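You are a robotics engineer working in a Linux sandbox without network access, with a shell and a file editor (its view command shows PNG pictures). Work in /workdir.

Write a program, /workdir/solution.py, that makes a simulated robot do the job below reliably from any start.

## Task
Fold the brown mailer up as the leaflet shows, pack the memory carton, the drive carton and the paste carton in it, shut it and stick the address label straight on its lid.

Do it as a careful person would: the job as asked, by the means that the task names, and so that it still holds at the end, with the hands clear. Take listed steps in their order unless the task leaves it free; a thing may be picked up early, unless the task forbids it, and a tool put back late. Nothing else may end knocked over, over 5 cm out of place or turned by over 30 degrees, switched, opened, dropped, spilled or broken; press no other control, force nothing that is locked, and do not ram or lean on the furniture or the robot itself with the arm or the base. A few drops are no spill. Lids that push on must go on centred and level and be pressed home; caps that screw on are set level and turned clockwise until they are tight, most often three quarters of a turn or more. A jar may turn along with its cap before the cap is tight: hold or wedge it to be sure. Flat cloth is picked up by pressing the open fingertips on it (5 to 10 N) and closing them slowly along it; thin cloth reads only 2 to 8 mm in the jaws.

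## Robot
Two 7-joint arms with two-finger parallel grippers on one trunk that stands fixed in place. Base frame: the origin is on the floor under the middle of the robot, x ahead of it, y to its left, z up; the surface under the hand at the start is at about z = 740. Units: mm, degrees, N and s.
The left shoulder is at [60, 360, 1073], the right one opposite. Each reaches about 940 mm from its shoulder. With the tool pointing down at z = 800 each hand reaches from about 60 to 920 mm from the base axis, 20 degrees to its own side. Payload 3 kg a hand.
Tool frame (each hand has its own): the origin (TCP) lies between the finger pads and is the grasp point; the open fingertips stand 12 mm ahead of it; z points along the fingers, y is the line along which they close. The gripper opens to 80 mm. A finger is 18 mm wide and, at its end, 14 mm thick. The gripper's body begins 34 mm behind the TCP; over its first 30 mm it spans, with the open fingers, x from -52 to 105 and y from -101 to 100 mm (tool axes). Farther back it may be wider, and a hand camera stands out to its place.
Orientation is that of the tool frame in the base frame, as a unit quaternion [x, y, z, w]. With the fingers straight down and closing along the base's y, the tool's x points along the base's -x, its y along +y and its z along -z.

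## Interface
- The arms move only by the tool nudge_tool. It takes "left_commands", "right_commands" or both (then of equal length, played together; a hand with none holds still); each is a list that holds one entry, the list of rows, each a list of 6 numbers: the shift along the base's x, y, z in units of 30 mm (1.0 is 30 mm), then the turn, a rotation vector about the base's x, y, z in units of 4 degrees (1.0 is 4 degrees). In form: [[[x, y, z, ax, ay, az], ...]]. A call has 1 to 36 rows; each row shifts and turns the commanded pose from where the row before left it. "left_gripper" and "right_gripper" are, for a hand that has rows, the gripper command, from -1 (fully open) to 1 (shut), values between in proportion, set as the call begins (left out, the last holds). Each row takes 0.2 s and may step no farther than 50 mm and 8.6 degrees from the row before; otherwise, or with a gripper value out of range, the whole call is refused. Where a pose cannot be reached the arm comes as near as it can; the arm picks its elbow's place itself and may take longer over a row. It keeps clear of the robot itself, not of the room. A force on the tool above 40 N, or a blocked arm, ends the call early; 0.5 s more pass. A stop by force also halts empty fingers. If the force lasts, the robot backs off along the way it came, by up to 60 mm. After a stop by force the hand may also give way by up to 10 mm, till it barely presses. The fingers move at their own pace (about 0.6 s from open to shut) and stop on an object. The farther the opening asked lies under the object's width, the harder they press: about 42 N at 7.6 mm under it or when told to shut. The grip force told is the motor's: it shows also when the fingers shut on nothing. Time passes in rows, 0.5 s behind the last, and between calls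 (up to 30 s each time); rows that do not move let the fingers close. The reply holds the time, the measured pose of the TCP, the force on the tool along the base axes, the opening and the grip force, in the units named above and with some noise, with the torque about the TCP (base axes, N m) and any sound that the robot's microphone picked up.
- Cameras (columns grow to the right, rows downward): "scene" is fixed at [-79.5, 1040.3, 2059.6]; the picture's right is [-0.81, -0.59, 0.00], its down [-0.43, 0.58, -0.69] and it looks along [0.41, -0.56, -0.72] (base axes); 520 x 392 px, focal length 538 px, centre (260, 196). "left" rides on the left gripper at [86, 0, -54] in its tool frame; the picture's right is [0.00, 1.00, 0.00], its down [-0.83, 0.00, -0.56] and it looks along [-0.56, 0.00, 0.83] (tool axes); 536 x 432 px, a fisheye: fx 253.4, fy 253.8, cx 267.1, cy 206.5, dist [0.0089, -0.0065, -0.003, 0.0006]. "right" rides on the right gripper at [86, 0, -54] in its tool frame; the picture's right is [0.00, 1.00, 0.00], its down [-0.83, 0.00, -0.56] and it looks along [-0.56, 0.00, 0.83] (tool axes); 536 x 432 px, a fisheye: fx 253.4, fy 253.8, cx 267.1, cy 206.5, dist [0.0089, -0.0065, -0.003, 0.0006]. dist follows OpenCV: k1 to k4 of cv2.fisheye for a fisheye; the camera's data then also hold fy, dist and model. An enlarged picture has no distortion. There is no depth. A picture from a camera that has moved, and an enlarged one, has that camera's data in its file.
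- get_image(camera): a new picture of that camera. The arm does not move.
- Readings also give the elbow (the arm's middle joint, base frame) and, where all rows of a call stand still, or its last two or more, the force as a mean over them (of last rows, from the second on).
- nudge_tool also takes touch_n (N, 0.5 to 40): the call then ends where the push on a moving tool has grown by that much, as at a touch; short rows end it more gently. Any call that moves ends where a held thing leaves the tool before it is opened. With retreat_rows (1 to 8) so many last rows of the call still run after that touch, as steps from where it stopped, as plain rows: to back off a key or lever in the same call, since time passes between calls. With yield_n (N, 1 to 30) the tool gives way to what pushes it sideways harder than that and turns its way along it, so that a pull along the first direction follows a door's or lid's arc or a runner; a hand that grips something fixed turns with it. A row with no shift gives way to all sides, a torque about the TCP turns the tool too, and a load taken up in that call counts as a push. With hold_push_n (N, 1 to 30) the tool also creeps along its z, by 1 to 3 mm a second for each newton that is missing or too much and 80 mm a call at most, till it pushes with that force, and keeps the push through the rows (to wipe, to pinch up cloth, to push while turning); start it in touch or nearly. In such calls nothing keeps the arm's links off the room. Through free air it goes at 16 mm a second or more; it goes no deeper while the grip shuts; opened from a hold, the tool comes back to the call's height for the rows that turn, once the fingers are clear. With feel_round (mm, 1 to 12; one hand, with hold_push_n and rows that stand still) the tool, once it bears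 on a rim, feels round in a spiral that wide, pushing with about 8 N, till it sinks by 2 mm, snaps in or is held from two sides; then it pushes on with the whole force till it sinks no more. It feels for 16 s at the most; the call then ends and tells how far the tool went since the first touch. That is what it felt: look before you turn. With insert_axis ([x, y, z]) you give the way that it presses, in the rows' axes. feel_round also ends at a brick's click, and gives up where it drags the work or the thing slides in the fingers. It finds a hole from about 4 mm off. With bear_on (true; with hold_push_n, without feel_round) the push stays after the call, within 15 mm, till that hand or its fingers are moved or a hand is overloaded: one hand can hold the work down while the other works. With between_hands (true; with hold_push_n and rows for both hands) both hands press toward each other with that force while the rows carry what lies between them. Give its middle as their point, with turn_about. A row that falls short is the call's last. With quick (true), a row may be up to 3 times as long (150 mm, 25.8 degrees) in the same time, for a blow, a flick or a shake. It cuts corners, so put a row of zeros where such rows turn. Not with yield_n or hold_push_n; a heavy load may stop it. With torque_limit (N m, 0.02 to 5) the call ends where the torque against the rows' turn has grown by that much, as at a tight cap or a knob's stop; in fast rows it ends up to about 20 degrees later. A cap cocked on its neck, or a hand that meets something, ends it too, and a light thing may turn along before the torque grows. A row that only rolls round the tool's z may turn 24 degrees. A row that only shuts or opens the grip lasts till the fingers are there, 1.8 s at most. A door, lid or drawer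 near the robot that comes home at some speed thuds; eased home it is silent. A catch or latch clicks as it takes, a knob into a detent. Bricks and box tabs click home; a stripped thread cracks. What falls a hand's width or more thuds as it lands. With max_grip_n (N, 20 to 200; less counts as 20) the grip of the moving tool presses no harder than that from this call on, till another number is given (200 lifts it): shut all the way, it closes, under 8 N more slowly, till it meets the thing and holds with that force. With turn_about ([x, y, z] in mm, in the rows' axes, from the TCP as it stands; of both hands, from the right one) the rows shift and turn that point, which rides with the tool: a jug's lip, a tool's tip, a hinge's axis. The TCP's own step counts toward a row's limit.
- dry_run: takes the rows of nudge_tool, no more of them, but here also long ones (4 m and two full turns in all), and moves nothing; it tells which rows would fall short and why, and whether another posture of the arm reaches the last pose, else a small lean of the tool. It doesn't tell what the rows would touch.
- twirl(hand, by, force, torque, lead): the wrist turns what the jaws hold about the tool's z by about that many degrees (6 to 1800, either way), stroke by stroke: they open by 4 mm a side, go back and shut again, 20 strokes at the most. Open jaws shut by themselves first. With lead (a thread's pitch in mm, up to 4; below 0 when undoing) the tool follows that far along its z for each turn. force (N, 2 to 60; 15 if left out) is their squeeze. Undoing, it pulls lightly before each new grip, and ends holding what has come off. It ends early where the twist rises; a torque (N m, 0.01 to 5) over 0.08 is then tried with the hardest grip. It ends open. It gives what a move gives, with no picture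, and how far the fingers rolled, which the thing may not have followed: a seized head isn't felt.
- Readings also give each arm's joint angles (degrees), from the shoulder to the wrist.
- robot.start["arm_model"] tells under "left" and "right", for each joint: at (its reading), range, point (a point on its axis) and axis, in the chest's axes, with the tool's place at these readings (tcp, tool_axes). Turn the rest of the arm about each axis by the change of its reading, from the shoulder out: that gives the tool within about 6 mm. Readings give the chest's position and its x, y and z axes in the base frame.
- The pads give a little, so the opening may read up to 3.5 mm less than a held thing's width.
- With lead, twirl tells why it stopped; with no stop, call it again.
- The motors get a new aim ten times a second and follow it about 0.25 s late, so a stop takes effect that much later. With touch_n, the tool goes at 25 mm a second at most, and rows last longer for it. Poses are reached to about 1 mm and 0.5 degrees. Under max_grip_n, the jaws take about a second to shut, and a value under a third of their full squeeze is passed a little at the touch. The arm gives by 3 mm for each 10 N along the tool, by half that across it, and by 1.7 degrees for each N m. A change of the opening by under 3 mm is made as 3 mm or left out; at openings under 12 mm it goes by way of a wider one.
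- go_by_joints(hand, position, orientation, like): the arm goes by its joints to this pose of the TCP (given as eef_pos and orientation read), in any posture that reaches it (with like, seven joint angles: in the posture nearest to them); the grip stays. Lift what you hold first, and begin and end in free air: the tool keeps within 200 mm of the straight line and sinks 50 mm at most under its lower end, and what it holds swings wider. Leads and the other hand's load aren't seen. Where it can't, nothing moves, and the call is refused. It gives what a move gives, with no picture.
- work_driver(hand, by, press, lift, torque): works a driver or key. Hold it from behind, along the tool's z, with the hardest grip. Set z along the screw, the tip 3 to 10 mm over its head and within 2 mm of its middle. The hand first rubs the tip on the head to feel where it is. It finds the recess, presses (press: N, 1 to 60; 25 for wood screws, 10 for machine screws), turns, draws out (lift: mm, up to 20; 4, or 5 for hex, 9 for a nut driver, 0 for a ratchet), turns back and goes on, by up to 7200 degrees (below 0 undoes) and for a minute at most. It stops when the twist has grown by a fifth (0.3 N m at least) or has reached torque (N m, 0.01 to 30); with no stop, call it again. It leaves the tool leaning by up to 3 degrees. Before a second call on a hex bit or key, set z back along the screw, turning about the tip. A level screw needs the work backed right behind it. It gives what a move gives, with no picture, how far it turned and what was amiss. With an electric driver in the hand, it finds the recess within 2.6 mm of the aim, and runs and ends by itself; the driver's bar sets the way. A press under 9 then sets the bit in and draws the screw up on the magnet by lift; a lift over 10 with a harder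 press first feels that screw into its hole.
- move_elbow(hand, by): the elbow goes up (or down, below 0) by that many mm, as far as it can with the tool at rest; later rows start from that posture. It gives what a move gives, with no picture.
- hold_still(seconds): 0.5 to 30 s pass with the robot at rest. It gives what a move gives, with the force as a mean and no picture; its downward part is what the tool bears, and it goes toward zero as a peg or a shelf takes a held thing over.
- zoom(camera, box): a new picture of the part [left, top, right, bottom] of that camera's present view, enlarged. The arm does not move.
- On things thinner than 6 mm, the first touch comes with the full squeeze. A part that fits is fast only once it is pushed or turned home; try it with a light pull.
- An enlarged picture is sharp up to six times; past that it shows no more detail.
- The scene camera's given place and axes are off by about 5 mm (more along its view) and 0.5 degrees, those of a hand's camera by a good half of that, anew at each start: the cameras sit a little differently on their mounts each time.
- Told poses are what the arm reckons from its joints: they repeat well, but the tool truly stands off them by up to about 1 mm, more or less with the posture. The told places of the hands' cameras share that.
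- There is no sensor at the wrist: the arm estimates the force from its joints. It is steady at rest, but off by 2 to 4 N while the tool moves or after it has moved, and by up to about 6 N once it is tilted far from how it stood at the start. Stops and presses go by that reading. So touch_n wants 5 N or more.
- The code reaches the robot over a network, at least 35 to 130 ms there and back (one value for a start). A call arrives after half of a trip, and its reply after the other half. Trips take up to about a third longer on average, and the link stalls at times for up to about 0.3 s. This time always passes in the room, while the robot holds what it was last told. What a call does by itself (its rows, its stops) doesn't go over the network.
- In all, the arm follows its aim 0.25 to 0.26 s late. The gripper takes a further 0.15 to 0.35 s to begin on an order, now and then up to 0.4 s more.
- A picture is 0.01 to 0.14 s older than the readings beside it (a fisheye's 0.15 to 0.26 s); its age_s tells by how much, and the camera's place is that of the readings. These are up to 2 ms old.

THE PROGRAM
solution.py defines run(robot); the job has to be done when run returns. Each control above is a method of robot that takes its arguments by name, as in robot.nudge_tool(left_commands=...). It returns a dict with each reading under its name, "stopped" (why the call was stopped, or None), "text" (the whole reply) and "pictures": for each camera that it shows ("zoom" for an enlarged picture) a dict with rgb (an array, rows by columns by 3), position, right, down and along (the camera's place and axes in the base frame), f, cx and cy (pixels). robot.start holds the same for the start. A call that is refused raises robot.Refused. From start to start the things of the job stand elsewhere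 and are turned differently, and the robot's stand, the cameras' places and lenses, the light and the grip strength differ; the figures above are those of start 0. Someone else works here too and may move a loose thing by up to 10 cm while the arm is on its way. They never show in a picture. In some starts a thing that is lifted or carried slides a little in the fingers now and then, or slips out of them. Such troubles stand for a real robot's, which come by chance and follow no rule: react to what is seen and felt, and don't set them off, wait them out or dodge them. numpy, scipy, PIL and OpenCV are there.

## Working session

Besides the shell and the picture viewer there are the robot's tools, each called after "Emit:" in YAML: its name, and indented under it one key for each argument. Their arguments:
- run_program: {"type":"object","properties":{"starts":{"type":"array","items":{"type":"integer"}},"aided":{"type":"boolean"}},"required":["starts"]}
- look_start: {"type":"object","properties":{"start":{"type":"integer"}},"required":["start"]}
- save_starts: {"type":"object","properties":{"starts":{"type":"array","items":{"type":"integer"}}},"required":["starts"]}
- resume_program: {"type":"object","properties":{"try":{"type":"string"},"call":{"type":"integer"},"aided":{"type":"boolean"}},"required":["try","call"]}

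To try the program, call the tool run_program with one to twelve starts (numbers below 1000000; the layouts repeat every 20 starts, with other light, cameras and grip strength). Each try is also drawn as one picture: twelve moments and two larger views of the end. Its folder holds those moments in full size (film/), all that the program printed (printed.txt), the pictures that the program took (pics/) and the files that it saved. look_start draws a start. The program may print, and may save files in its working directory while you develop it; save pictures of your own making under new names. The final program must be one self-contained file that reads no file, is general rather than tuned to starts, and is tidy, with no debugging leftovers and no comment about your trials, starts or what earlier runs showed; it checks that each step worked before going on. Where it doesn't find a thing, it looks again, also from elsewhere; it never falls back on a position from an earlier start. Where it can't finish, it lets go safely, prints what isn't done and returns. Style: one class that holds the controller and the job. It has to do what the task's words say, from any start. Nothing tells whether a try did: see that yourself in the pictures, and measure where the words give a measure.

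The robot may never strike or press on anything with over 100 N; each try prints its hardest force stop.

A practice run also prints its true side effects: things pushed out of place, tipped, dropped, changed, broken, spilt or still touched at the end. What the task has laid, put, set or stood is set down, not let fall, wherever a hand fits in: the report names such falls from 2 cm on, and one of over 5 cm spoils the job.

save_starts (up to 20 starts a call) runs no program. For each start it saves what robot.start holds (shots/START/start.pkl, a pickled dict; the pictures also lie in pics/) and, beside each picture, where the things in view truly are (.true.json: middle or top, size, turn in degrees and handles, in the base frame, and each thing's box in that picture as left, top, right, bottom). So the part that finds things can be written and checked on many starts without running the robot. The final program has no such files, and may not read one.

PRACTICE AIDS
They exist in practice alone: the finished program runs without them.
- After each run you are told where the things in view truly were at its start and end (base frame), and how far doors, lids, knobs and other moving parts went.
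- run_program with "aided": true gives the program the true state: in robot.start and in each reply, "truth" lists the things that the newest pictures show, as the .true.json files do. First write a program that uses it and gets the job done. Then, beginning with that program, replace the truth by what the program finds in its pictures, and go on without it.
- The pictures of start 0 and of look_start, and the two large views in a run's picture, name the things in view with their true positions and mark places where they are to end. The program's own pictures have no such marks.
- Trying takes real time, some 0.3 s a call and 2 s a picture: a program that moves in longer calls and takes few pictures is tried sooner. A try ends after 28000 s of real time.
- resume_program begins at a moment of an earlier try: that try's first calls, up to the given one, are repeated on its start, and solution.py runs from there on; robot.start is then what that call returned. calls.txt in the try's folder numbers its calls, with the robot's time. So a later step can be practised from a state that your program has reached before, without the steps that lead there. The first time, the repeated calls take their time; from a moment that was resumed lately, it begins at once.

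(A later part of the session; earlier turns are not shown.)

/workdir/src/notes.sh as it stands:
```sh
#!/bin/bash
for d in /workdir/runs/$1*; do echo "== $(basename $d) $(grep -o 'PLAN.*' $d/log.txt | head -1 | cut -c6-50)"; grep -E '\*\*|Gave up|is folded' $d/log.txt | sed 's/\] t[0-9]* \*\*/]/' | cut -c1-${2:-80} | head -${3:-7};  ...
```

Emit:
run_program:
  starts: [220,225,226,227,229,231,234,237]
  aided: true

```text
start 220: the program ran to its end; ended at 1111 s after 697 calls; force stops 2, the hardest at 40 N; side effects: order memory was dropped, not set down; memory carton was let fall 7 cm into its place; picture: runs/098_start220/film.png
truly, at the start (base frame, mm): brown mailer middle [460.0, 103.0, 741.0], turned -86.0 degrees; memory carton middle [522.0, -199.0, 748.0], turned -25.0 degrees; brown mailer inside top [464.0, 103.0, 743.0], turned -86.0 degrees; drive carton middle [653.0, -192.0, 748.0], turned -8.0 degrees; paste carton middle [651.0, -65.0, 748.0], turned -176.0 degrees; address label middle [608.0, 363.0, 815.0], turned -102.0 degrees; brown mailer left wall top middle [448.0, 272.0, 741.0], turned to 0.0 degrees (shut 90.0, open 0.0); brown mailer left inner wall middle [446.0, 309.0, 741.0], turned to 0.0 degrees (shut 90.0, open 0.0); brown mailer left outer wall middle [451.0, 235.0, 741.0], turned to -0.0 degrees (shut 90.0, open 0.0); brown mailer right inner wall middle [473.0, -104.0, 741.0], turned to 0.0 degrees (shut 90.0, open 0.0); brown mailer left back ear middle [540.0, 228.0, 741.0], turned to 0.0 degrees (shut 90.0, open 0.0); brown mailer left front ear middle [363.0, 216.0, 741.0], turned to -0.0 degrees (shut 90.0, open 0.0); brown mailer right wall top middle [471.0, -67.0, 741.0], turned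 to 0.0 degrees (shut 90.0, open 0.0); label feeder middle [647.0, 354.0, 777.0], turned -102.0 degrees; brown mailer left lid wing middle [631.0, 227.0, 741.0], turned to 0.0 degrees (shut 90.0, open 0.0); brown mailer right outer wall middle [468.0, -30.0, 741.0], turned to -0.0 degrees (shut 90.0, open 0.0)
truly, at the end (base frame, mm): address label middle [493.0, -9.0, 809.0], turned -85.0 degrees; brown mailer left wall top middle [482.0, 105.0, 809.0], turned to 93.6 degrees (shut 90.0, open 0.0); brown mailer right wall top middle [501.0, -84.0, 810.0], turned to 84.0 degrees (shut 90.0, open 0.0); brown mailer left outer wall middle [481.0, 108.0, 776.0], turned to 89.6 degrees (shut 90.0, open 0.0); brown mailer right outer wall middle [502.0, -88.0, 776.0], turned to 89.6 degrees (shut 90.0, open 0.0); brown mailer left inner wall middle [482.0, 101.0, 776.0], turned to 85.8 degrees (shut 90.0, open 0.0); brown mailer right inner wall middle [501.0, -80.0, 777.0], turned to 95.4 degrees (shut 90.0, open 0.0); label feeder middle [647.0, 354.0, 777.0], turned -102.0 degrees; brown mailer lid middle [492.0, 11.0, 807.0], turned to 91.5 degrees (shut 90.0, open 0.0); brown mailer front wall middle [435.0, 5.0, 775.0], turned to 89.4 degrees (shut 90.0, open 0.0); blue memory module middle [622.0, 555.0, 753.0], turned -90.0 degrees; red wireless card middle [679.0, 562.0, 753.0], turned -90.0 degrees
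truly, parts that move: brown mailer left wall top turns from 90 (shut) to 0 (open) degrees: 0 at the start, -0.5 to 96.7 on the way, 93.6 at the end; brown mailer left inner wall turns from 90 (shut) to 0 (open) degrees: 0 at the start, 0 to 110.7 on the way, 85.8 at the end; brown mailer left outer wall turns from 90 (shut) to 0 (open) degrees: -0 at the start, -1.1 to 90.4 on the way, 89.6 at the end; brown mailer right inner wall turns from 90 (shut) to 0 (open) degrees: 0 at the start, 0 to 137.4 on the way, 95.4 at the end; brown mailer left back ear turns from 90 (shut) to 0 (open) degrees: 0 at the start, -0.1 to 149.2 on the way, 89.5 at the end; brown mailer left front ear turns from 90 (shut) to 0 (open) degrees: -0 at the start, -14.4 to 154 on the way, 89.5 at the end; brown mailer right wall top turns from 90 (shut) to 0 (open) degrees: 0 at the start, -0.2 to 88.8 on the way, 84 at the end; brown mailer left lid wing turns from 90 (shut) to 0 (open) degrees: 0 at the start, -1.3 to 158.9 on the way, 89.1 at the end
697 calls, 8 notes

start 225: the program ran to its end; ended at 1140 s after 715 calls; force stops 0; side effects: none; picture: runs/098_start225/film.png
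truly, at the start (base frame, mm): brown mailer middle [457.0, 1.0, 741.0], turned -67.0 degrees; memory carton middle [296.0, -202.0, 748.0], turned -76.0 degrees; brown mailer inside top [461.0, 3.0, 743.0], turned -67.0 degrees; drive carton middle [434.0, -274.0, 748.0], turned 169.0 degrees; paste carton middle [679.0, -125.0, 748.0], turned -44.0 degrees; address label middle [501.0, 359.0, 815.0], turned -75.0 degrees; brown mailer left back ear middle [492.0, 146.0, 741.0], turned to 0.0 degrees (shut 90.0, open 0.0); brown mailer left lid wing middle [578.0, 174.0, 741.0], turned to 0.0 degrees (shut 90.0, open 0.0); brown mailer left outer wall middle [405.0, 123.0, 741.0], turned to -0.0 degrees (shut 90.0, open 0.0); brown mailer left wall top middle [390.0, 157.0, 741.0], turned to 0.0 degrees (shut 90.0, open 0.0); brown mailer left inner wall middle [376.0, 191.0, 741.0], turned to 0.0 degrees (shut 90.0, open 0.0); brown mailer back wall middle [540.0, 36.0, 741.0], turned to -0.0 degrees (shut 90.0, open 0.0); brown mailer lid middle [622.0, 71.0, 741.0], turned to -0.0 degrees (shut 90.0, open 0.0); label feeder middle [541.0, 370.0, 777.0], turned -75.0 degrees; brown mailer left front ear middle [328.0, 77.0, 741.0], turned to -0.0 degrees (shut 90.0, open 0.0); brown mailer right inner wall middle [538.0, -189.0, 741.0], turned to 0.0 degrees (shut 90.0, open 0.0)
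truly, at the end (base frame, mm): address label middle [477.0, -8.0, 809.0], turned -93.0 degrees; brown mailer left wall top middle [476.0, 106.0, 809.0], turned to 93.2 degrees (shut 90.0, open 0.0); brown mailer right wall top middle [476.0, -84.0, 810.0], turned to 87.9 degrees (shut 90.0, open 0.0); label feeder middle [540.0, 370.0, 777.0], turned -75.0 degrees; brown mailer left outer wall middle [476.0, 110.0, 776.0], turned to 89.6 degrees (shut 90.0, open 0.0); brown mailer right outer wall middle [476.0, -87.0, 776.0], turned to 89.6 degrees (shut 90.0, open 0.0); brown mailer left lid wing middle [478.0, 99.0, 782.0], turned to 89.1 degrees (shut 90.0, open 0.0); brown mailer left inner wall middle [476.0, 103.0, 776.0], turned to 86.2 degrees (shut 90.0, open 0.0); brown mailer right inner wall middle [476.0, -80.0, 776.0], turned to 91.5 degrees (shut 90.0, open 0.0); brown mailer lid middle [477.0, 11.0, 807.0], turned to 91.5 degrees (shut 90.0, open 0.0); brown mailer front wall middle [419.0, 11.0, 775.0], turned to 89.4 degrees (shut 90.0, open 0.0); blue memory module middle [572.0, 505.0, 753.0], turned -90.0 degrees; red wireless card middle [629.0, 512.0, 753.0], turned -90.0 degrees; purple usb board middle [686.0, 494.0, 755.0], turned -90.0 degrees; card rest middle [632.0, 552.0, 745.0], turned -90.0 degrees; yellow clock cell middle [686.0, 552.0, 753.0], turned -90.0 degrees
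truly, parts that move: brown mailer left back ear turns from 90 (shut) to 0 (open) degrees: 0 at the start, -0.1 to 149.9 on the way, 89.5 at the end; brown mailer left lid wing turns from 90 (shut) to 0 (open) degrees: 0 at the start, -0.6 to 159.9 on the way, 89.1 at the end; brown mailer left outer wall turns from 90 (shut) to 0 (open) degrees: -0 at the start, -0.7 to 90.5 on the way, 89.6 at the end; brown mailer left wall top turns from 90 (shut) to 0 (open) degrees: 0 at the start, -0.6 to 94.4 on the way, 93.2 at the end; brown mailer left inner wall turns from 90 (shut) to 0 (open) degrees: 0 at the start, 0 to 136.4 on the way, 86.2 at the end; brown mailer back wall turns from 90 (shut) to 0 (open) degrees: -0 at the start, -0 to 91.1 on the way, 90.9 at the end; brown mailer lid turns from 90 (shut) to 0 (open) degrees: -0 at the start, -2.4 to 91.5 on the way, 91.5 at the end; brown mailer left front ear turns from 90 (shut) to 0 (open) degrees: -0 at the start, -15.1 to 155 on the way, 89.5 at the end
715 calls, 9 notes

start 226: the program ran to its end; ended at 1115 s after 677 calls; force stops 1, the hardest at 40 N; side effects: order paste was dropped, not set down; paste carton was let fall 7 cm into its place; picture: runs/098_start226/film.png
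truly, at the start (base frame, mm): brown mailer middle [476.0, -10.0, 741.0], turned -68.0 degrees; memory carton middle [768.0, -293.0, 748.0], turned 95.0 degrees; brown mailer inside top [480.0, -9.0, 743.0], turned -68.0 degrees; drive carton middle [445.0, -287.0, 748.0], turned 15.0 degrees; paste carton middle [672.0, -197.0, 748.0], turned 24.0 degrees; address label middle [718.0, 268.0, 815.0], turned -119.0 degrees; brown mailer right front ear middle [438.0, -155.0, 741.0], turned to -0.0 degrees (shut 90.0, open 0.0); brown mailer right inner wall middle [553.0, -202.0, 741.0], turned to 0.0 degrees (shut 90.0, open 0.0); brown mailer right wall top middle [539.0, -168.0, 741.0], turned to 0.0 degrees (shut 90.0, open 0.0); brown mailer right outer wall middle [525.0, -133.0, 741.0], turned to -0.0 degrees (shut 90.0, open 0.0); brown mailer left back ear middle [515.0, 134.0, 741.0], turned to 0.0 degrees (shut 90.0, open 0.0); brown mailer left lid wing middle [601.0, 160.0, 741.0], turned to 0.0 degrees (shut 90.0, open 0.0); brown mailer left outer wall middle [427.0, 113.0, 741.0], turned to -0.0 degrees (shut 90.0, open 0.0); brown mailer left wall top middle [413.0, 148.0, 741.0], turned to 0.0 degrees (shut 90.0, open 0.0); brown mailer back wall middle [561.0, 23.0, 741.0], turned to -0.0 degrees (shut 90.0, open 0.0); brown mailer lid middle [643.0, 56.0, 741.0], turned to -0.0 degrees (shut 90.0, open 0.0)
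truly, at the end (base frame, mm): address label middle [496.0, -5.0, 809.0], turned -86.0 degrees; brown mailer left wall top middle [489.0, 109.0, 810.0], turned to 86.1 degrees (shut 90.0, open 0.0); brown mailer right wall top middle [503.0, -81.0, 810.0], turned to 88.4 degrees (shut 90.0, open 0.0); brown mailer left outer wall middle [488.0, 113.0, 776.0], turned to 89.6 degrees (shut 90.0, open 0.0); brown mailer right outer wall middle [503.0, -84.0, 776.0], turned to 89.6 degrees (shut 90.0, open 0.0); brown mailer left inner wall middle [489.0, 106.0, 777.0], turned to 93.2 degrees (shut 90.0, open 0.0); brown mailer right lid wing middle [504.0, -73.0, 782.0], turned to 89.1 degrees (shut 90.0, open 0.0); brown mailer right inner wall middle [502.0, -77.0, 776.0], turned to 91.0 degrees (shut 90.0, open 0.0); brown mailer lid middle [496.0, 14.0, 807.0], turned to 91.5 degrees (shut 90.0, open 0.0); brown mailer front wall middle [439.0, 10.0, 775.0], turned to 89.4 degrees (shut 90.0, open 0.0); label feeder middle [754.0, 248.0, 777.0], turned -119.0 degrees; blue memory module middle [672.0, 455.0, 753.0], turned -90.0 degrees; red wireless card middle [729.0, 462.0, 753.0], turned -90.0 degrees; blue memory module middle [672.0, 549.0, 753.0], turned -90.0 degrees; card rest middle [732.0, 502.0, 745.0], turned -90.0 degrees; purple usb board middle [786.0, 444.0, 755.0], turned -90.0 degrees
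truly, parts that move: brown mailer right front ear turns from 90 (shut) to 0 (open) degrees: -0 at the start, -36.3 to 154 on the way, 89.5 at the end; brown mailer right inner wall turns from 90 (shut) to 0 (open) degrees: 0 at the start, -0.1 to 108.7 on the way, 91 at the end; brown mailer right wall top turns from 90 (shut) to 0 (open) degrees: 0 at the start, -0.1 to 99.5 on the way, 88.4 at the end; brown mailer right outer wall turns from 90 (shut) to 0 (open) degrees: -0 at the start, -0 to 90.4 on the way, 89.6 at the end; brown mailer left back ear turns from 90 (shut) to 0 (open) degrees: 0 at the start, -0.1 to 148.6 on the way, 89.5 at the end; brown mailer left lid wing turns from 90 (shut) to 0 (open) degrees: 0 at the start, -0.8 to 157.2 on the way, 89.1 at the end; brown mailer left outer wall turns from 90 (shut) to 0 (open) degrees: -0 at the start, -0.1 to 90.4 on the way, 89.6 at the end; brown mailer left wall top turns from 90 (shut) to 0 (open) degrees: 0 at the start, -0.6 to 89.4 on the way, 86.1 at the end
677 calls, 9 notes

start 227: the program ran to its end; ended at 1094 s after 675 calls; force stops 1, the hardest at 40 N; side effects: order paste was dropped, not set down; paste carton was let fall 6 cm into its place; picture: runs/098_start227/film.png
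truly, at the start (base frame, mm): brown mailer middle [535.0, 128.0, 741.0], turned -87.0 degrees; memory carton middle [494.0, -183.0, 748.0], turned -119.0 degrees; brown mailer inside top [539.0, 128.0, 743.0], turned -87.0 degrees; drive carton middle [813.0, -50.0, 748.0], turned -76.0 degrees; paste carton middle [672.0, -113.0, 748.0], turned -36.0 degrees; address label middle [766.0, 372.0, 815.0], turned -107.0 degrees; brown mailer left inner wall middle [524.0, 334.0, 741.0], turned to 0.0 degrees (shut 90.0, open 0.0); brown mailer left wall top middle [526.0, 297.0, 741.0], turned to 0.0 degrees (shut 90.0, open 0.0); brown mailer left outer wall middle [528.0, 260.0, 741.0], turned to -0.0 degrees (shut 90.0, open 0.0); brown mailer left front ear middle [440.0, 243.0, 741.0], turned to -0.0 degrees (shut 90.0, open 0.0); brown mailer left back ear middle [618.0, 252.0, 741.0], turned to 0.0 degrees (shut 90.0, open 0.0); brown mailer front wall middle [444.0, 123.0, 741.0], turned to 0.0 degrees (shut 90.0, open 0.0); brown mailer right inner wall middle [545.0, -79.0, 741.0], turned to 0.0 degrees (shut 90.0, open 0.0); brown mailer right wall top middle [543.0, -42.0, 741.0], turned to 0.0 degrees (shut 90.0, open 0.0); brown mailer left lid wing middle [708.0, 248.0, 741.0], turned to 0.0 degrees (shut 90.0, open 0.0); brown mailer back wall middle [625.0, 132.0, 741.0], turned to -0.0 degrees (shut 90.0, open 0.0)
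truly, at the end (base frame, mm): address label middle [491.0, -10.0, 809.0], turned -83.0 degrees; brown mailer left wall top middle [482.0, 106.0, 810.0], turned to 88.1 degrees (shut 90.0, open 0.0); brown mailer right wall top middle [500.0, -84.0, 810.0], turned to 83.3 degrees (shut 90.0, open 0.0); brown mailer left outer wall middle [482.0, 109.0, 776.0], turned to 89.6 degrees (shut 90.0, open 0.0); brown mailer left lid wing middle [485.0, 98.0, 782.0], turned to 90.0 degrees (shut 90.0, open 0.0); brown mailer left inner wall middle [483.0, 102.0, 776.0], turned to 91.3 degrees (shut 90.0, open 0.0); brown mailer right outer wall middle [501.0, -87.0, 776.0], turned to 89.6 degrees (shut 90.0, open 0.0); brown mailer right inner wall middle [500.0, -80.0, 777.0], turned to 96.1 degrees (shut 90.0, open 0.0); brown mailer lid middle [492.0, 11.0, 807.0], turned to 91.5 degrees (shut 90.0, open 0.0); brown mailer front wall middle [435.0, 6.0, 775.0], turned to 89.3 degrees (shut 90.0, open 0.0); label feeder middle [804.0, 360.0, 777.0], turned -107.0 degrees
truly, parts that move: brown mailer left inner wall turns from 90 (shut) to 0 (open) degrees: 0 at the start, 0 to 134.7 on the way, 91.3 at the end; brown mailer left wall top turns from 90 (shut) to 0 (open) degrees: 0 at the start, -0.5 to 90.5 on the way, 88.1 at the end; brown mailer left outer wall turns from 90 (shut) to 0 (open) degrees: -0 at the start, -0.8 to 90.6 on the way, 89.6 at the end; brown mailer left front ear turns from 90 (shut) to 0 (open) degrees: -0 at the start, -16.3 to 153.2 on the way, 89.5 at the end; brown mailer left back ear turns from 90 (shut) to 0 (open) degrees: 0 at the start, 0 to 148.7 on the way, 89.5 at the end; brown mailer front wall turns from 90 (shut) to 0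 (open) degrees: 0 at the start, 0 to 152.2 on the way, 89.3 at the end; brown mailer right inner wall turns from 90 (shut) to 0 (open) degrees: 0 at the start, 0 to 137.1 on the way, 96.1 at the end; brown mailer right wall top turns from 90 (shut) to 0 (open) degrees: 0 at the start, 0 to 87.9 on the way, 83.3 at the end
675 calls, 9 notes

start 229: the program ran to its end; ended at 1154 s after 712 calls; force stops 0; side effects: order memory was dropped, not set down; memory carton was let fall 9 cm into its place; picture: runs/098_start229/film.png
truly, at the start (base frame, mm): brown mailer middle [430.0, 127.0, 741.0], turned -62.0 degrees; memory carton middle [373.0, -178.0, 748.0], turned -18.0 degrees; brown mailer inside top [434.0, 129.0, 743.0], turned -62.0 degrees; drive carton middle [498.0, -169.0, 748.0], turned 161.0 degrees; paste carton middle [661.0, -82.0, 748.0], turned -126.0 degrees; address label middle [578.0, 374.0, 815.0], turned -55.0 degrees; brown mailer left back ear middle [452.0, 275.0, 741.0], turned to 0.0 degrees (shut 90.0, open 0.0); brown mailer back wall middle [510.0, 170.0, 741.0], turned to -0.0 degrees (shut 90.0, open 0.0); brown mailer left outer wall middle [367.0, 244.0, 741.0], turned to -0.0 degrees (shut 90.0, open 0.0); brown mailer left lid wing middle [535.0, 311.0, 741.0], turned to 0.0 degrees (shut 90.0, open 0.0); brown mailer left wall top middle [350.0, 277.0, 741.0], turned to 0.0 degrees (shut 90.0, open 0.0); brown mailer lid middle [588.0, 212.0, 741.0], turned to -0.0 degrees (shut 90.0, open 0.0); brown mailer left inner wall middle [332.0, 309.0, 741.0], turned to 0.0 degrees (shut 90.0, open 0.0); brown mailer left front ear middle [295.0, 191.0, 741.0], turned to -0.0 degrees (shut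 90.0, open 0.0); brown mailer front wall middle [351.0, 84.0, 741.0], turned to 0.0 degrees (shut 90.0, open 0.0); label feeder middle [612.0, 397.0, 777.0], turned -55.0 degrees
truly, at the end (base frame, mm): address label middle [480.0, -8.0, 809.0], turned -91.0 degrees; brown mailer left wall top middle [481.0, 106.0, 810.0], turned to 87.0 degrees (shut 90.0, open 0.0); brown mailer right wall top middle [481.0, -85.0, 810.0], turned to 84.4 degrees (shut 90.0, open 0.0); brown mailer left outer wall middle [481.0, 109.0, 776.0], turned to 89.6 degrees (shut 90.0, open 0.0); brown mailer right outer wall middle [481.0, -88.0, 776.0], turned to 89.6 degrees (shut 90.0, open 0.0); brown mailer left inner wall middle [481.0, 102.0, 776.0], turned to 92.4 degrees (shut 90.0, open 0.0); brown mailer right inner wall middle [481.0, -81.0, 777.0], turned to 95.0 degrees (shut 90.0, open 0.0); label feeder middle [612.0, 397.0, 777.0], turned -55.0 degrees; brown mailer lid middle [481.0, 11.0, 807.0], turned to 91.5 degrees (shut 90.0, open 0.0); brown mailer front wall middle [424.0, 11.0, 775.0], turned to 89.4 degrees (shut 90.0, open 0.0); blue memory module middle [572.0, 555.0, 753.0], turned -90.0 degrees; red wireless card middle [629.0, 562.0, 753.0], turned -90.0 degrees; purple usb board middle [686.0, 544.0, 755.0], turned -90.0 degrees; card rest middle [632.0, 602.0, 745.0], turned -90.0 degrees
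truly, parts that move: brown mailer left back ear turns from 90 (shut) to 0 (open) degrees: 0 at the start, -0.1 to 149.3 on the way, 89.5 at the end; brown mailer back wall turns from 90 (shut) to 0 (open) degrees: -0 at the start, -0 to 91.1 on the way, 90.9 at the end; brown mailer left outer wall turns from 90 (shut) to 0 (open) degrees: -0 at the start, -1 to 90.5 on the way, 89.6 at the end; brown mailer left lid wing turns from 90 (shut) to 0 (open) degrees: 0 at the start, -1 to 158.9 on the way, 89.1 at the end; brown mailer left wall top turns from 90 (shut) to 0 (open) degrees: 0 at the start, -0.5 to 88.8 on the way, 87 at the end; brown mailer lid turns from 90 (shut) to 0 (open) degrees: -0 at the start, -2.6 to 91.5 on the way, 91.5 at the end; brown mailer left inner wall turns from 90 (shut) to 0 (open) degrees: 0 at the start, 0 to 133.9 on the way, 92.4 at the end; brown mailer left front ear turns from 90 (shut) to 0 (open) degrees: -0 at the start, -17.3 to 153.7 on the way, 89.5 at the end
712 calls, 8 notes

start 231: the program ran to its end; ended at 1318 s after 780 calls; force stops 0; side effects: order drive was dropped, not set down; drive carton was let fall 8 cm into its place; picture: runs/098_start231/film.png
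truly, at the start (base frame, mm): brown mailer middle [428.0, 93.0, 741.0], turned -80.0 degrees; memory carton middle [384.0, -212.0, 748.0], turned 17.0 degrees; brown mailer inside top [431.0, 93.0, 743.0], turned -80.0 degrees; drive carton middle [577.0, -258.0, 748.0], turned 14.0 degrees; paste carton middle [723.0, -181.0, 748.0], turned 47.0 degrees; address label middle [685.0, 341.0, 815.0], turned -119.0 degrees; brown mailer left back ear middle [493.0, 227.0, 741.0], turned to 0.0 degrees (shut 90.0, open 0.0); brown mailer left lid wing middle [584.0, 235.0, 741.0], turned to 0.0 degrees (shut 90.0, open 0.0); brown mailer left outer wall middle [404.0, 223.0, 741.0], turned to -0.0 degrees (shut 90.0, open 0.0); brown mailer left wall top middle [397.0, 260.0, 741.0], turned to 0.0 degrees (shut 90.0, open 0.0); label feeder middle [720.0, 321.0, 777.0], turned -119.0 degrees; brown mailer left inner wall middle [390.0, 296.0, 741.0], turned to 0.0 degrees (shut 90.0, open 0.0); brown mailer back wall middle [517.0, 109.0, 741.0], turned to -0.0 degrees (shut 90.0, open 0.0); brown mailer lid middle [604.0, 125.0, 741.0], turned to -0.0 degrees (shut 90.0, open 0.0); brown mailer tuck flap middle [688.0, 140.0, 741.0], turned to -0.0 degrees (shut 90.0, open 0.0); brown mailer left front ear middle [318.0, 194.0, 741.0], turned to -0.0 degrees (shut 90.0, open 0.0)
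truly, at the end (base frame, mm): address label middle [685.0, 341.0, 815.0], turned -119.0 degrees; label feeder middle [720.0, 321.0, 777.0], turned -119.0 degrees; blue memory module middle [622.0, 505.0, 753.0], turned -90.0 degrees; brown mailer left wall top middle [453.0, 108.0, 809.0], turned to 94.1 degrees (shut 90.0, open 0.0); brown mailer right wall top middle [493.0, -78.0, 810.0], turned to 83.6 degrees (shut 90.0, open 0.0); brown mailer left lid wing middle [453.0, 100.0, 793.0], turned to 90.4 degrees (shut 90.0, open 0.0); brown mailer left outer wall middle [452.0, 111.0, 776.0], turned to 89.6 degrees (shut 90.0, open 0.0); purple usb board middle [736.0, 494.0, 755.0], turned -90.0 degrees; brown mailer right lid wing middle [490.0, -71.0, 793.0], turned to 89.0 degrees (shut 90.0, open 0.0); card rest middle [682.0, 552.0, 745.0], turned -90.0 degrees; blue memory module middle [622.0, 599.0, 753.0], turned -90.0 degrees; brown mailer right outer wall middle [494.0, -81.0, 776.0], turned to 89.6 degrees (shut 90.0, open 0.0); brown mailer lid middle [476.0, 16.0, 818.0], turned to 81.4 degrees (shut 90.0, open 0.0)
truly, parts that move: brown mailer left back ear turns from 90 (shut) to 0 (open) degrees: 0 at the start, 0 to 149.1 on the way, 89.5 at the end; brown mailer left lid wing turns from 90 (shut) to 0 (open) degrees: 0 at the start, -0.3 to 161.8 on the way, 90.4 at the end; brown mailer left outer wall turns from 90 (shut) to 0 (open) degrees: -0 at the start, -0.7 to 90.5 on the way, 89.6 at the end; brown mailer left wall top turns from 90 (shut) to 0 (open) degrees: 0 at the start, -0.5 to 94.9 on the way, 94.1 at the end; brown mailer left inner wall turns from 90 (shut) to 0 (open) degrees: 0 at the start, 0 to 135 on the way, 85.3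 at the end; brown mailer back wall turns from 90 (shut) to 0 (open) degrees: -0 at the start, -0 to 91.1 on the way, 89.6 at the end; brown mailer lid turns from 90 (shut) to 0 (open) degrees: -0 at the start, -21.2 to 82.2 on the way, 81.4 at the end; brown mailer tuck flap turns from 90 (shut) to 0 (open) degrees: -0 at the start, -0 to 130.3 on the way, 96.7 at the end
780 calls, 9 notes

start 234: the program ran to its end; ended at 1074 s after 665 calls; force stops 0; side effects: order memory was dropped, not set down; memory carton was let fall 9 cm into its place; picture: runs/098_start234/film.png
truly, at the start (base frame, mm): brown mailer middle [451.0, 35.0, 741.0], turned -82.0 degrees; memory carton middle [798.0, -246.0, 748.0], turned 85.0 degrees; brown mailer inside top [455.0, 35.0, 743.0], turned -82.0 degrees; drive carton middle [484.0, -247.0, 748.0], turned 158.0 degrees; paste carton middle [646.0, -229.0, 748.0], turned -40.0 degrees; address label middle [600.0, 312.0, 815.0], turned -72.0 degrees; label feeder middle [639.0, 324.0, 777.0], turned -72.0 degrees; brown mailer left lid wing middle [613.0, 171.0, 741.0], turned to 0.0 degrees (shut 90.0, open 0.0); brown mailer tuck flap middle [713.0, 72.0, 741.0], turned to -0.0 degrees (shut 90.0, open 0.0); brown mailer left back ear middle [522.0, 166.0, 741.0], turned to 0.0 degrees (shut 90.0, open 0.0); brown mailer lid middle [629.0, 60.0, 741.0], turned to -0.0 degrees (shut 90.0, open 0.0); brown mailer right inner wall middle [481.0, -170.0, 741.0], turned to 0.0 degrees (shut 90.0, open 0.0); brown mailer back wall middle [541.0, 48.0, 741.0], turned to -0.0 degrees (shut 90.0, open 0.0); brown mailer right wall top middle [475.0, -133.0, 741.0], turned to 0.0 degrees (shut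 90.0, open 0.0); brown mailer left outer wall middle [432.0, 166.0, 741.0], turned to -0.0 degrees (shut 90.0, open 0.0); brown mailer right outer wall middle [470.0, -96.0, 741.0], turned to -0.0 degrees (shut 90.0, open 0.0)
truly, at the end (base frame, mm): address label middle [600.0, 312.0, 815.0], turned -72.0 degrees; label feeder middle [639.0, 324.0, 777.0], turned -72.0 degrees; brown mailer right wall top middle [496.0, -115.0, 810.0], turned to 84.9 degrees (shut 90.0, open 0.0); blue memory module middle [672.0, 505.0, 753.0], turned -90.0 degrees; brown mailer right lid wing middle [494.0, -108.0, 793.0], turned to 89.0 degrees (shut 90.0, open 0.0); brown mailer right outer wall middle [496.0, -118.0, 776.0], turned to 89.6 degrees (shut 90.0, open 0.0); brown mailer left wall top middle [480.0, 75.0, 809.0], turned to 93.3 degrees (shut 90.0, open 0.0); brown mailer left lid wing middle [480.0, 67.0, 793.0], turned to 88.9 degrees (shut 90.0, open 0.0); brown mailer left outer wall middle [480.0, 78.0, 776.0], turned to 89.6 degrees (shut 90.0, open 0.0); blue memory module middle [672.0, 599.0, 753.0], turned -90.0 degrees; purple usb board middle [786.0, 494.0, 755.0], turned -90.0 degrees; card rest middle [732.0, 552.0, 745.0], turned -90.0 degrees; brown mailer lid middle [491.0, -20.0, 818.0], turned to 81.7 degrees (shut 90.0, open 0.0); brown mailer tuck flap middle [436.0, -25.0, 796.0], turned to 96.4 degrees (shut 90.0, open 0.0); brown mailer front wall middle [431.0, -25.0, 775.0], turned to 89.4 degrees (shut 90.0, open 0.0)
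truly, parts that move: brown mailer left lid wing turns from 90 (shut) to 0 (open) degrees: 0 at the start, -0.8 to 157.4 on the way, 88.9 at the end; brown mailer tuck flap turns from 90 (shut) to 0 (open) degrees: -0 at the start, -1 to 127.8 on the way, 96.4 at the end; brown mailer left back ear turns from 90 (shut) to 0 (open) degrees: 0 at the start, -0.1 to 150 on the way, 89.5 at the end; brown mailer lid turns from 90 (shut) to 0 (open) degrees: -0 at the start, -2.1 to 82.6 on the way, 81.7 at the end; brown mailer right inner wall turns from 90 (shut) to 0 (open) degrees: 0 at the start, 0 to 136.1 on the way, 94.5 at the end; brown mailer back wall turns from 90 (shut) to 0 (open) degrees: -0 at the start, -0 to 91.1 on the way, 89.3 at the end; brown mailer right wall top turns from 90 (shut) to 0 (open) degrees: 0 at the start, 0 to 90.8 on the way, 84.9 at the end; brown mailer left outer wall turns from 90 (shut) to 0 (open) degrees: -0 at the start, -2 to 90.4 on the way, 89.6 at the end
665 calls, 9 notes

start 237: the program ran to its end; ended at 1000 s after 630 calls; force stops 0; side effects: order paste was dropped, not set down; paste carton was let fall 6 cm into its place; picture: runs/098_start237/film.png
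truly, at the start (base frame, mm): brown mailer middle [495.0, -38.0, 741.0], turned -78.0 degrees; memory carton middle [369.0, -293.0, 748.0], turned -94.0 degrees; brown mailer inside top [499.0, -38.0, 743.0], turned -78.0 degrees; drive carton middle [476.0, -337.0, 748.0], turned -151.0 degrees; paste carton middle [663.0, -260.0, 748.0], turned 66.0 degrees; address label middle [676.0, 228.0, 815.0], turned -126.0 degrees; brown mailer left outer wall middle [467.0, 91.0, 741.0], turned to -0.0 degrees (shut 90.0, open 0.0); brown mailer left wall top middle [460.0, 128.0, 741.0], turned to 0.0 degrees (shut 90.0, open 0.0); brown mailer left back ear middle [557.0, 98.0, 741.0], turned to 0.0 degrees (shut 90.0, open 0.0); brown mailer left front ear middle [383.0, 61.0, 741.0], turned to -0.0 degrees (shut 90.0, open 0.0); brown mailer left inner wall middle [452.0, 164.0, 741.0], turned to 0.0 degrees (shut 90.0, open 0.0); brown mailer back wall middle [584.0, -20.0, 741.0], turned to -0.0 degrees (shut 90.0, open 0.0); brown mailer front wall middle [407.0, -57.0, 741.0], turned to 0.0 degrees (shut 90.0, open 0.0); brown mailer left lid wing middle [647.0, 108.0, 741.0], turned to 0.0 degrees (shut 90.0, open 0.0); brown mailer right inner wall middle [538.0, -241.0, 741.0], turned to 0.0 degrees (shut 90.0, open 0.0); brown mailer lid middle [671.0, -1.0, 741.0], turned to -0.0 degrees (shut 90.0, open 0.0)
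truly, at the end (base frame, mm): address label middle [493.0, -32.0, 809.0], turned -85.0 degrees; brown mailer left wall top middle [484.0, 85.0, 809.0], turned to 93.0 degrees (shut 90.0, open 0.0); brown mailer right wall top middle [502.0, -105.0, 810.0], turned to 84.4 degrees (shut 90.0, open 0.0); brown mailer left outer wall middle [484.0, 88.0, 776.0], turned to 89.6 degrees (shut 90.0, open 0.0); brown mailer left lid wing middle [487.0, 77.0, 782.0], turned to 89.1 degrees (shut 90.0, open 0.0); brown mailer left inner wall middle [485.0, 81.0, 776.0], turned to 86.4 degrees (shut 90.0, open 0.0); brown mailer right outer wall middle [502.0, -108.0, 776.0], turned to 89.6 degrees (shut 90.0, open 0.0); brown mailer right inner wall middle [501.0, -101.0, 777.0], turned to 95.0 degrees (shut 90.0, open 0.0); brown mailer lid middle [493.0, -10.0, 807.0], turned to 91.5 degrees (shut 90.0, open 0.0); brown mailer front wall middle [436.0, -15.0, 775.0], turned to 89.4 degrees (shut 90.0, open 0.0); blue memory module middle [622.0, 405.0, 753.0], turned -90.0 degrees; label feeder middle [709.0, 204.0, 777.0], turned -126.0 degrees; blue memory module middle [622.0, 499.0, 753.0], turned -90.0 degrees; card rest middle [682.0, 452.0, 745.0], turned -90.0 degrees
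truly, parts that move: brown mailer left outer wall turns from 90 (shut) to 0 (open) degrees: -0 at the start, -2.7 to 90.4 on the way, 89.6 at the end; brown mailer left wall top turns from 90 (shut) to 0 (open) degrees: 0 at the start, -0.6 to 94.3 on the way, 93 at the end; brown mailer left back ear turns from 90 (shut) to 0 (open) degrees: 0 at the start, 0 to 148.4 on the way, 89.5 at the end; brown mailer left front ear turns from 90 (shut) to 0 (open) degrees: -0 at the start, -15.3 to 153.4 on the way, 89.5 at the end; brown mailer left inner wall turns from 90 (shut) to 0 (open) degrees: 0 at the start, 0 to 135 on the way, 86.4 at the end; brown mailer back wall turns from 90 (shut) to 0 (open) degrees: -0 at the start, -0 to 91.1 on the way, 90.9 at the end; brown mailer front wall turns from 90 (shut) to 0 (open) degrees: 0 at the start, 0 to 151.4 on the way, 89.4 at the end; brown mailer left lid wing turns from 90 (shut) to 0 (open) degrees: 0 at the start, -0.5 to 157.7 on the way, 89.1 at the end
630 calls, 9 notes
```

```bash
cd /workdir; cp v1_final.py solution.py; src/notes.sh 098 150 12 | grep -v "JUMP address\|staged"; cat /tmp/chk.py
```

```text
== 098_start220 [459.9 102.9   4. ] -> [450.  50.   0.] {'mem
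[66] STOP push row 5 (left hand): the force on the tool passed its limit at 40 
[321] STOP push row 2 (right hand): the force on the tool passed its limit at 40
[392] DROP memory -37 (array([ -3.2, -34.2,  11. ]), 0, -178.0)
[443] DROP drive -123 (array([  -6.5, -124. ,    8. ]), 0, 2.0)
The mailer is folded, packed, shut and labelled.
== 098_start225 [457.9   0.4  23. ] -> [410. -10.   0.] {'mem
[399] DROP drive -98 (array([ -2.4, -98.4, 100. ]), 6, 177.0)
[451] JUMP brown mailer [  1. 132.   0.]
[451] JUMP memory carton [  1. 133.   0.]
[492] DROP paste -185 (array([ -22.2, -185.2,    8. ]), 0, 178.0)
[684] PLACE [ 3.4 -1.4 -2.4]
The mailer is folded, packed, shut and labelled.
== 098_start226 [476.7  -9.3  21.6] -> [460.  50.  -0.] {} 36
[41] STOP push row 5 (left hand): the force on the tool passed its limit at 40 
[336] FAIL fold the right wall the right wall has not latched
[416] DROP drive -210 (array([ -23.6, -212. ,    8. ]), 0, -3.0)
[499] DROP paste -64 (array([ -1.5, -65.2,  27. ]), 0, -3.0)
[613] FOLD lid 102/84
The mailer is folded, packed, shut and labelled.
== 098_start227 [534.1 127.6   2.8] -> [500. 150.  -0.] {'dri
[348] DROP memory -149 (array([ -14.2, -147.9,    8. ]), 0, 179.0)
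[481] DROP paste -57 (array([ -0.8, -55.9,  27. ]), 0, 179.0)
[497] STOP swing ft hand): the force on the tool passed its limit at 40 N (the re
[497] FAIL pack the paste carton stopped (left hand): the force on the tool passed its limit at 40 N (the readings are from after the stop); the comma
[671] FOLD lid 104/92
The mailer is folded, packed, shut and labelled.
== 098_start229 [430.8 126.9  28.2] -> [420.  40.  -0.] {'mem
[55] JUMP paste carton [-43. -39.   0.]
[57] FAIL move the paste carton aside the paste carton is not in the jaws
[407] DROP memory 17 (array([-2.1, 19.3, 11. ]), 0, -5.0)
[487] DROP paste -172 (array([ -22.8, -172. ,    8. ]), 0, 176.0)
The mailer is folded, packed, shut and labelled.
== 098_start231 [427.8  93.   10.4] -> [490.  40.  -0.] {} 31
[367] DROP drive -67 (array([ -2.9, -68.9,  11. ]), 0, -1.0)
[418] DROP paste -190 (array([ -24.2, -189.8,    8. ]), 0, 0.0)
[582] FAIL shut the lid the tuck flap is not in the box
[638] FAIL shut the lid the tuck flap is not in the box
[694] FAIL shut the lid the tuck flap is not in the box
[754] FAIL shut the lid the lid is not shut
[772] FAIL shut the lid the lid is not shut
Gave up: shut the lid: the lid is not shut. Not done: shut the lid; stick the label on; check the label.
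== 098_start234 [451.   35.3   8.2] -> [480. -30.   0.] {'dri
[359] DROP memory -70 (array([ -3.4, -65.2,  11. ]), 0, 1.0)
[408] DROP drive -212 (array([ -25. , -213.8,    8. ]), 0, 0.0)
[585] FAIL shut the lid the lid is not shut
[603] FAIL shut the lid the lid is not shut
[621] FAIL shut the lid the lid is not shut
[639] FAIL shut the lid the lid is not shut
[657] FAIL shut the lid the lid is not shut
Gave up: shut the lid: the lid is not shut. Not done: shut the lid; stick the label on; check the label.
== 098_start237 [494.9 -38.4  12. ] -> [440. -30.   5.] {} 30
[356] DROP drive -117 (array([  -4.2, -116.6,  100. ]), 6, -170.0)
[409] JUMP brown mailer [-15. 128.   0.]
[409] JUMP memory carton [-14. 128.   0.]
[452] DROP paste -21 (array([-5.6,  7.1, 19. ]), 134, 7.0)
[566] FOLD lid 101/85
The mailer is folded, packed, shut and labelled.
import sys,glob,json,re
import numpy as np
from PIL import Image, ImageDraw
tiles=[]
for d in sorted(sum((glob.glob('/workdir/runs/'+a+'*') for a in sys.argv[1:]),[])):
    P=[(f,json.load(open(f))) for f in sorted(glob.glob(d+'/pics/*_*.json')) if not f.endswith('true.json') and 'scene' not in f]
    def z(j): return (j.get('position') or j['camera']['position'])[2]
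    top=[f for f,j in P if int(f.split('/')[-1][:3])>400 and 1075<z(j)<1100 and j['along'][1]<-0.4 and abs(j['along'][2]+0.83)<0.03 and 'left' in f]
    row=[]
    for f,box in ((top[-1] if top else P[-1][0],(170,0,430,260)),(P[-1][0],(188,150,348,310))):
        row.append(Image.open(f[:-5]+'.png').convert('RGB').crop(box).resize((200,200),Image.LANCZOS))
    t=Image.fromarray(np.vstack([np.array(r) for r in row])); ImageDraw.Draw(t).text((3,3),d[-3:],fill=(255,255,0)); tiles.append(np.array(t))
while len(tiles)%5 and len(tiles)>5: tiles.append(tiles[0]*0)
Image.fromarray(np.vstack([np.hstack(tiles[i:i+5]) for i in range(0,len(tiles),5)])).save('/tmp/o.png')
```

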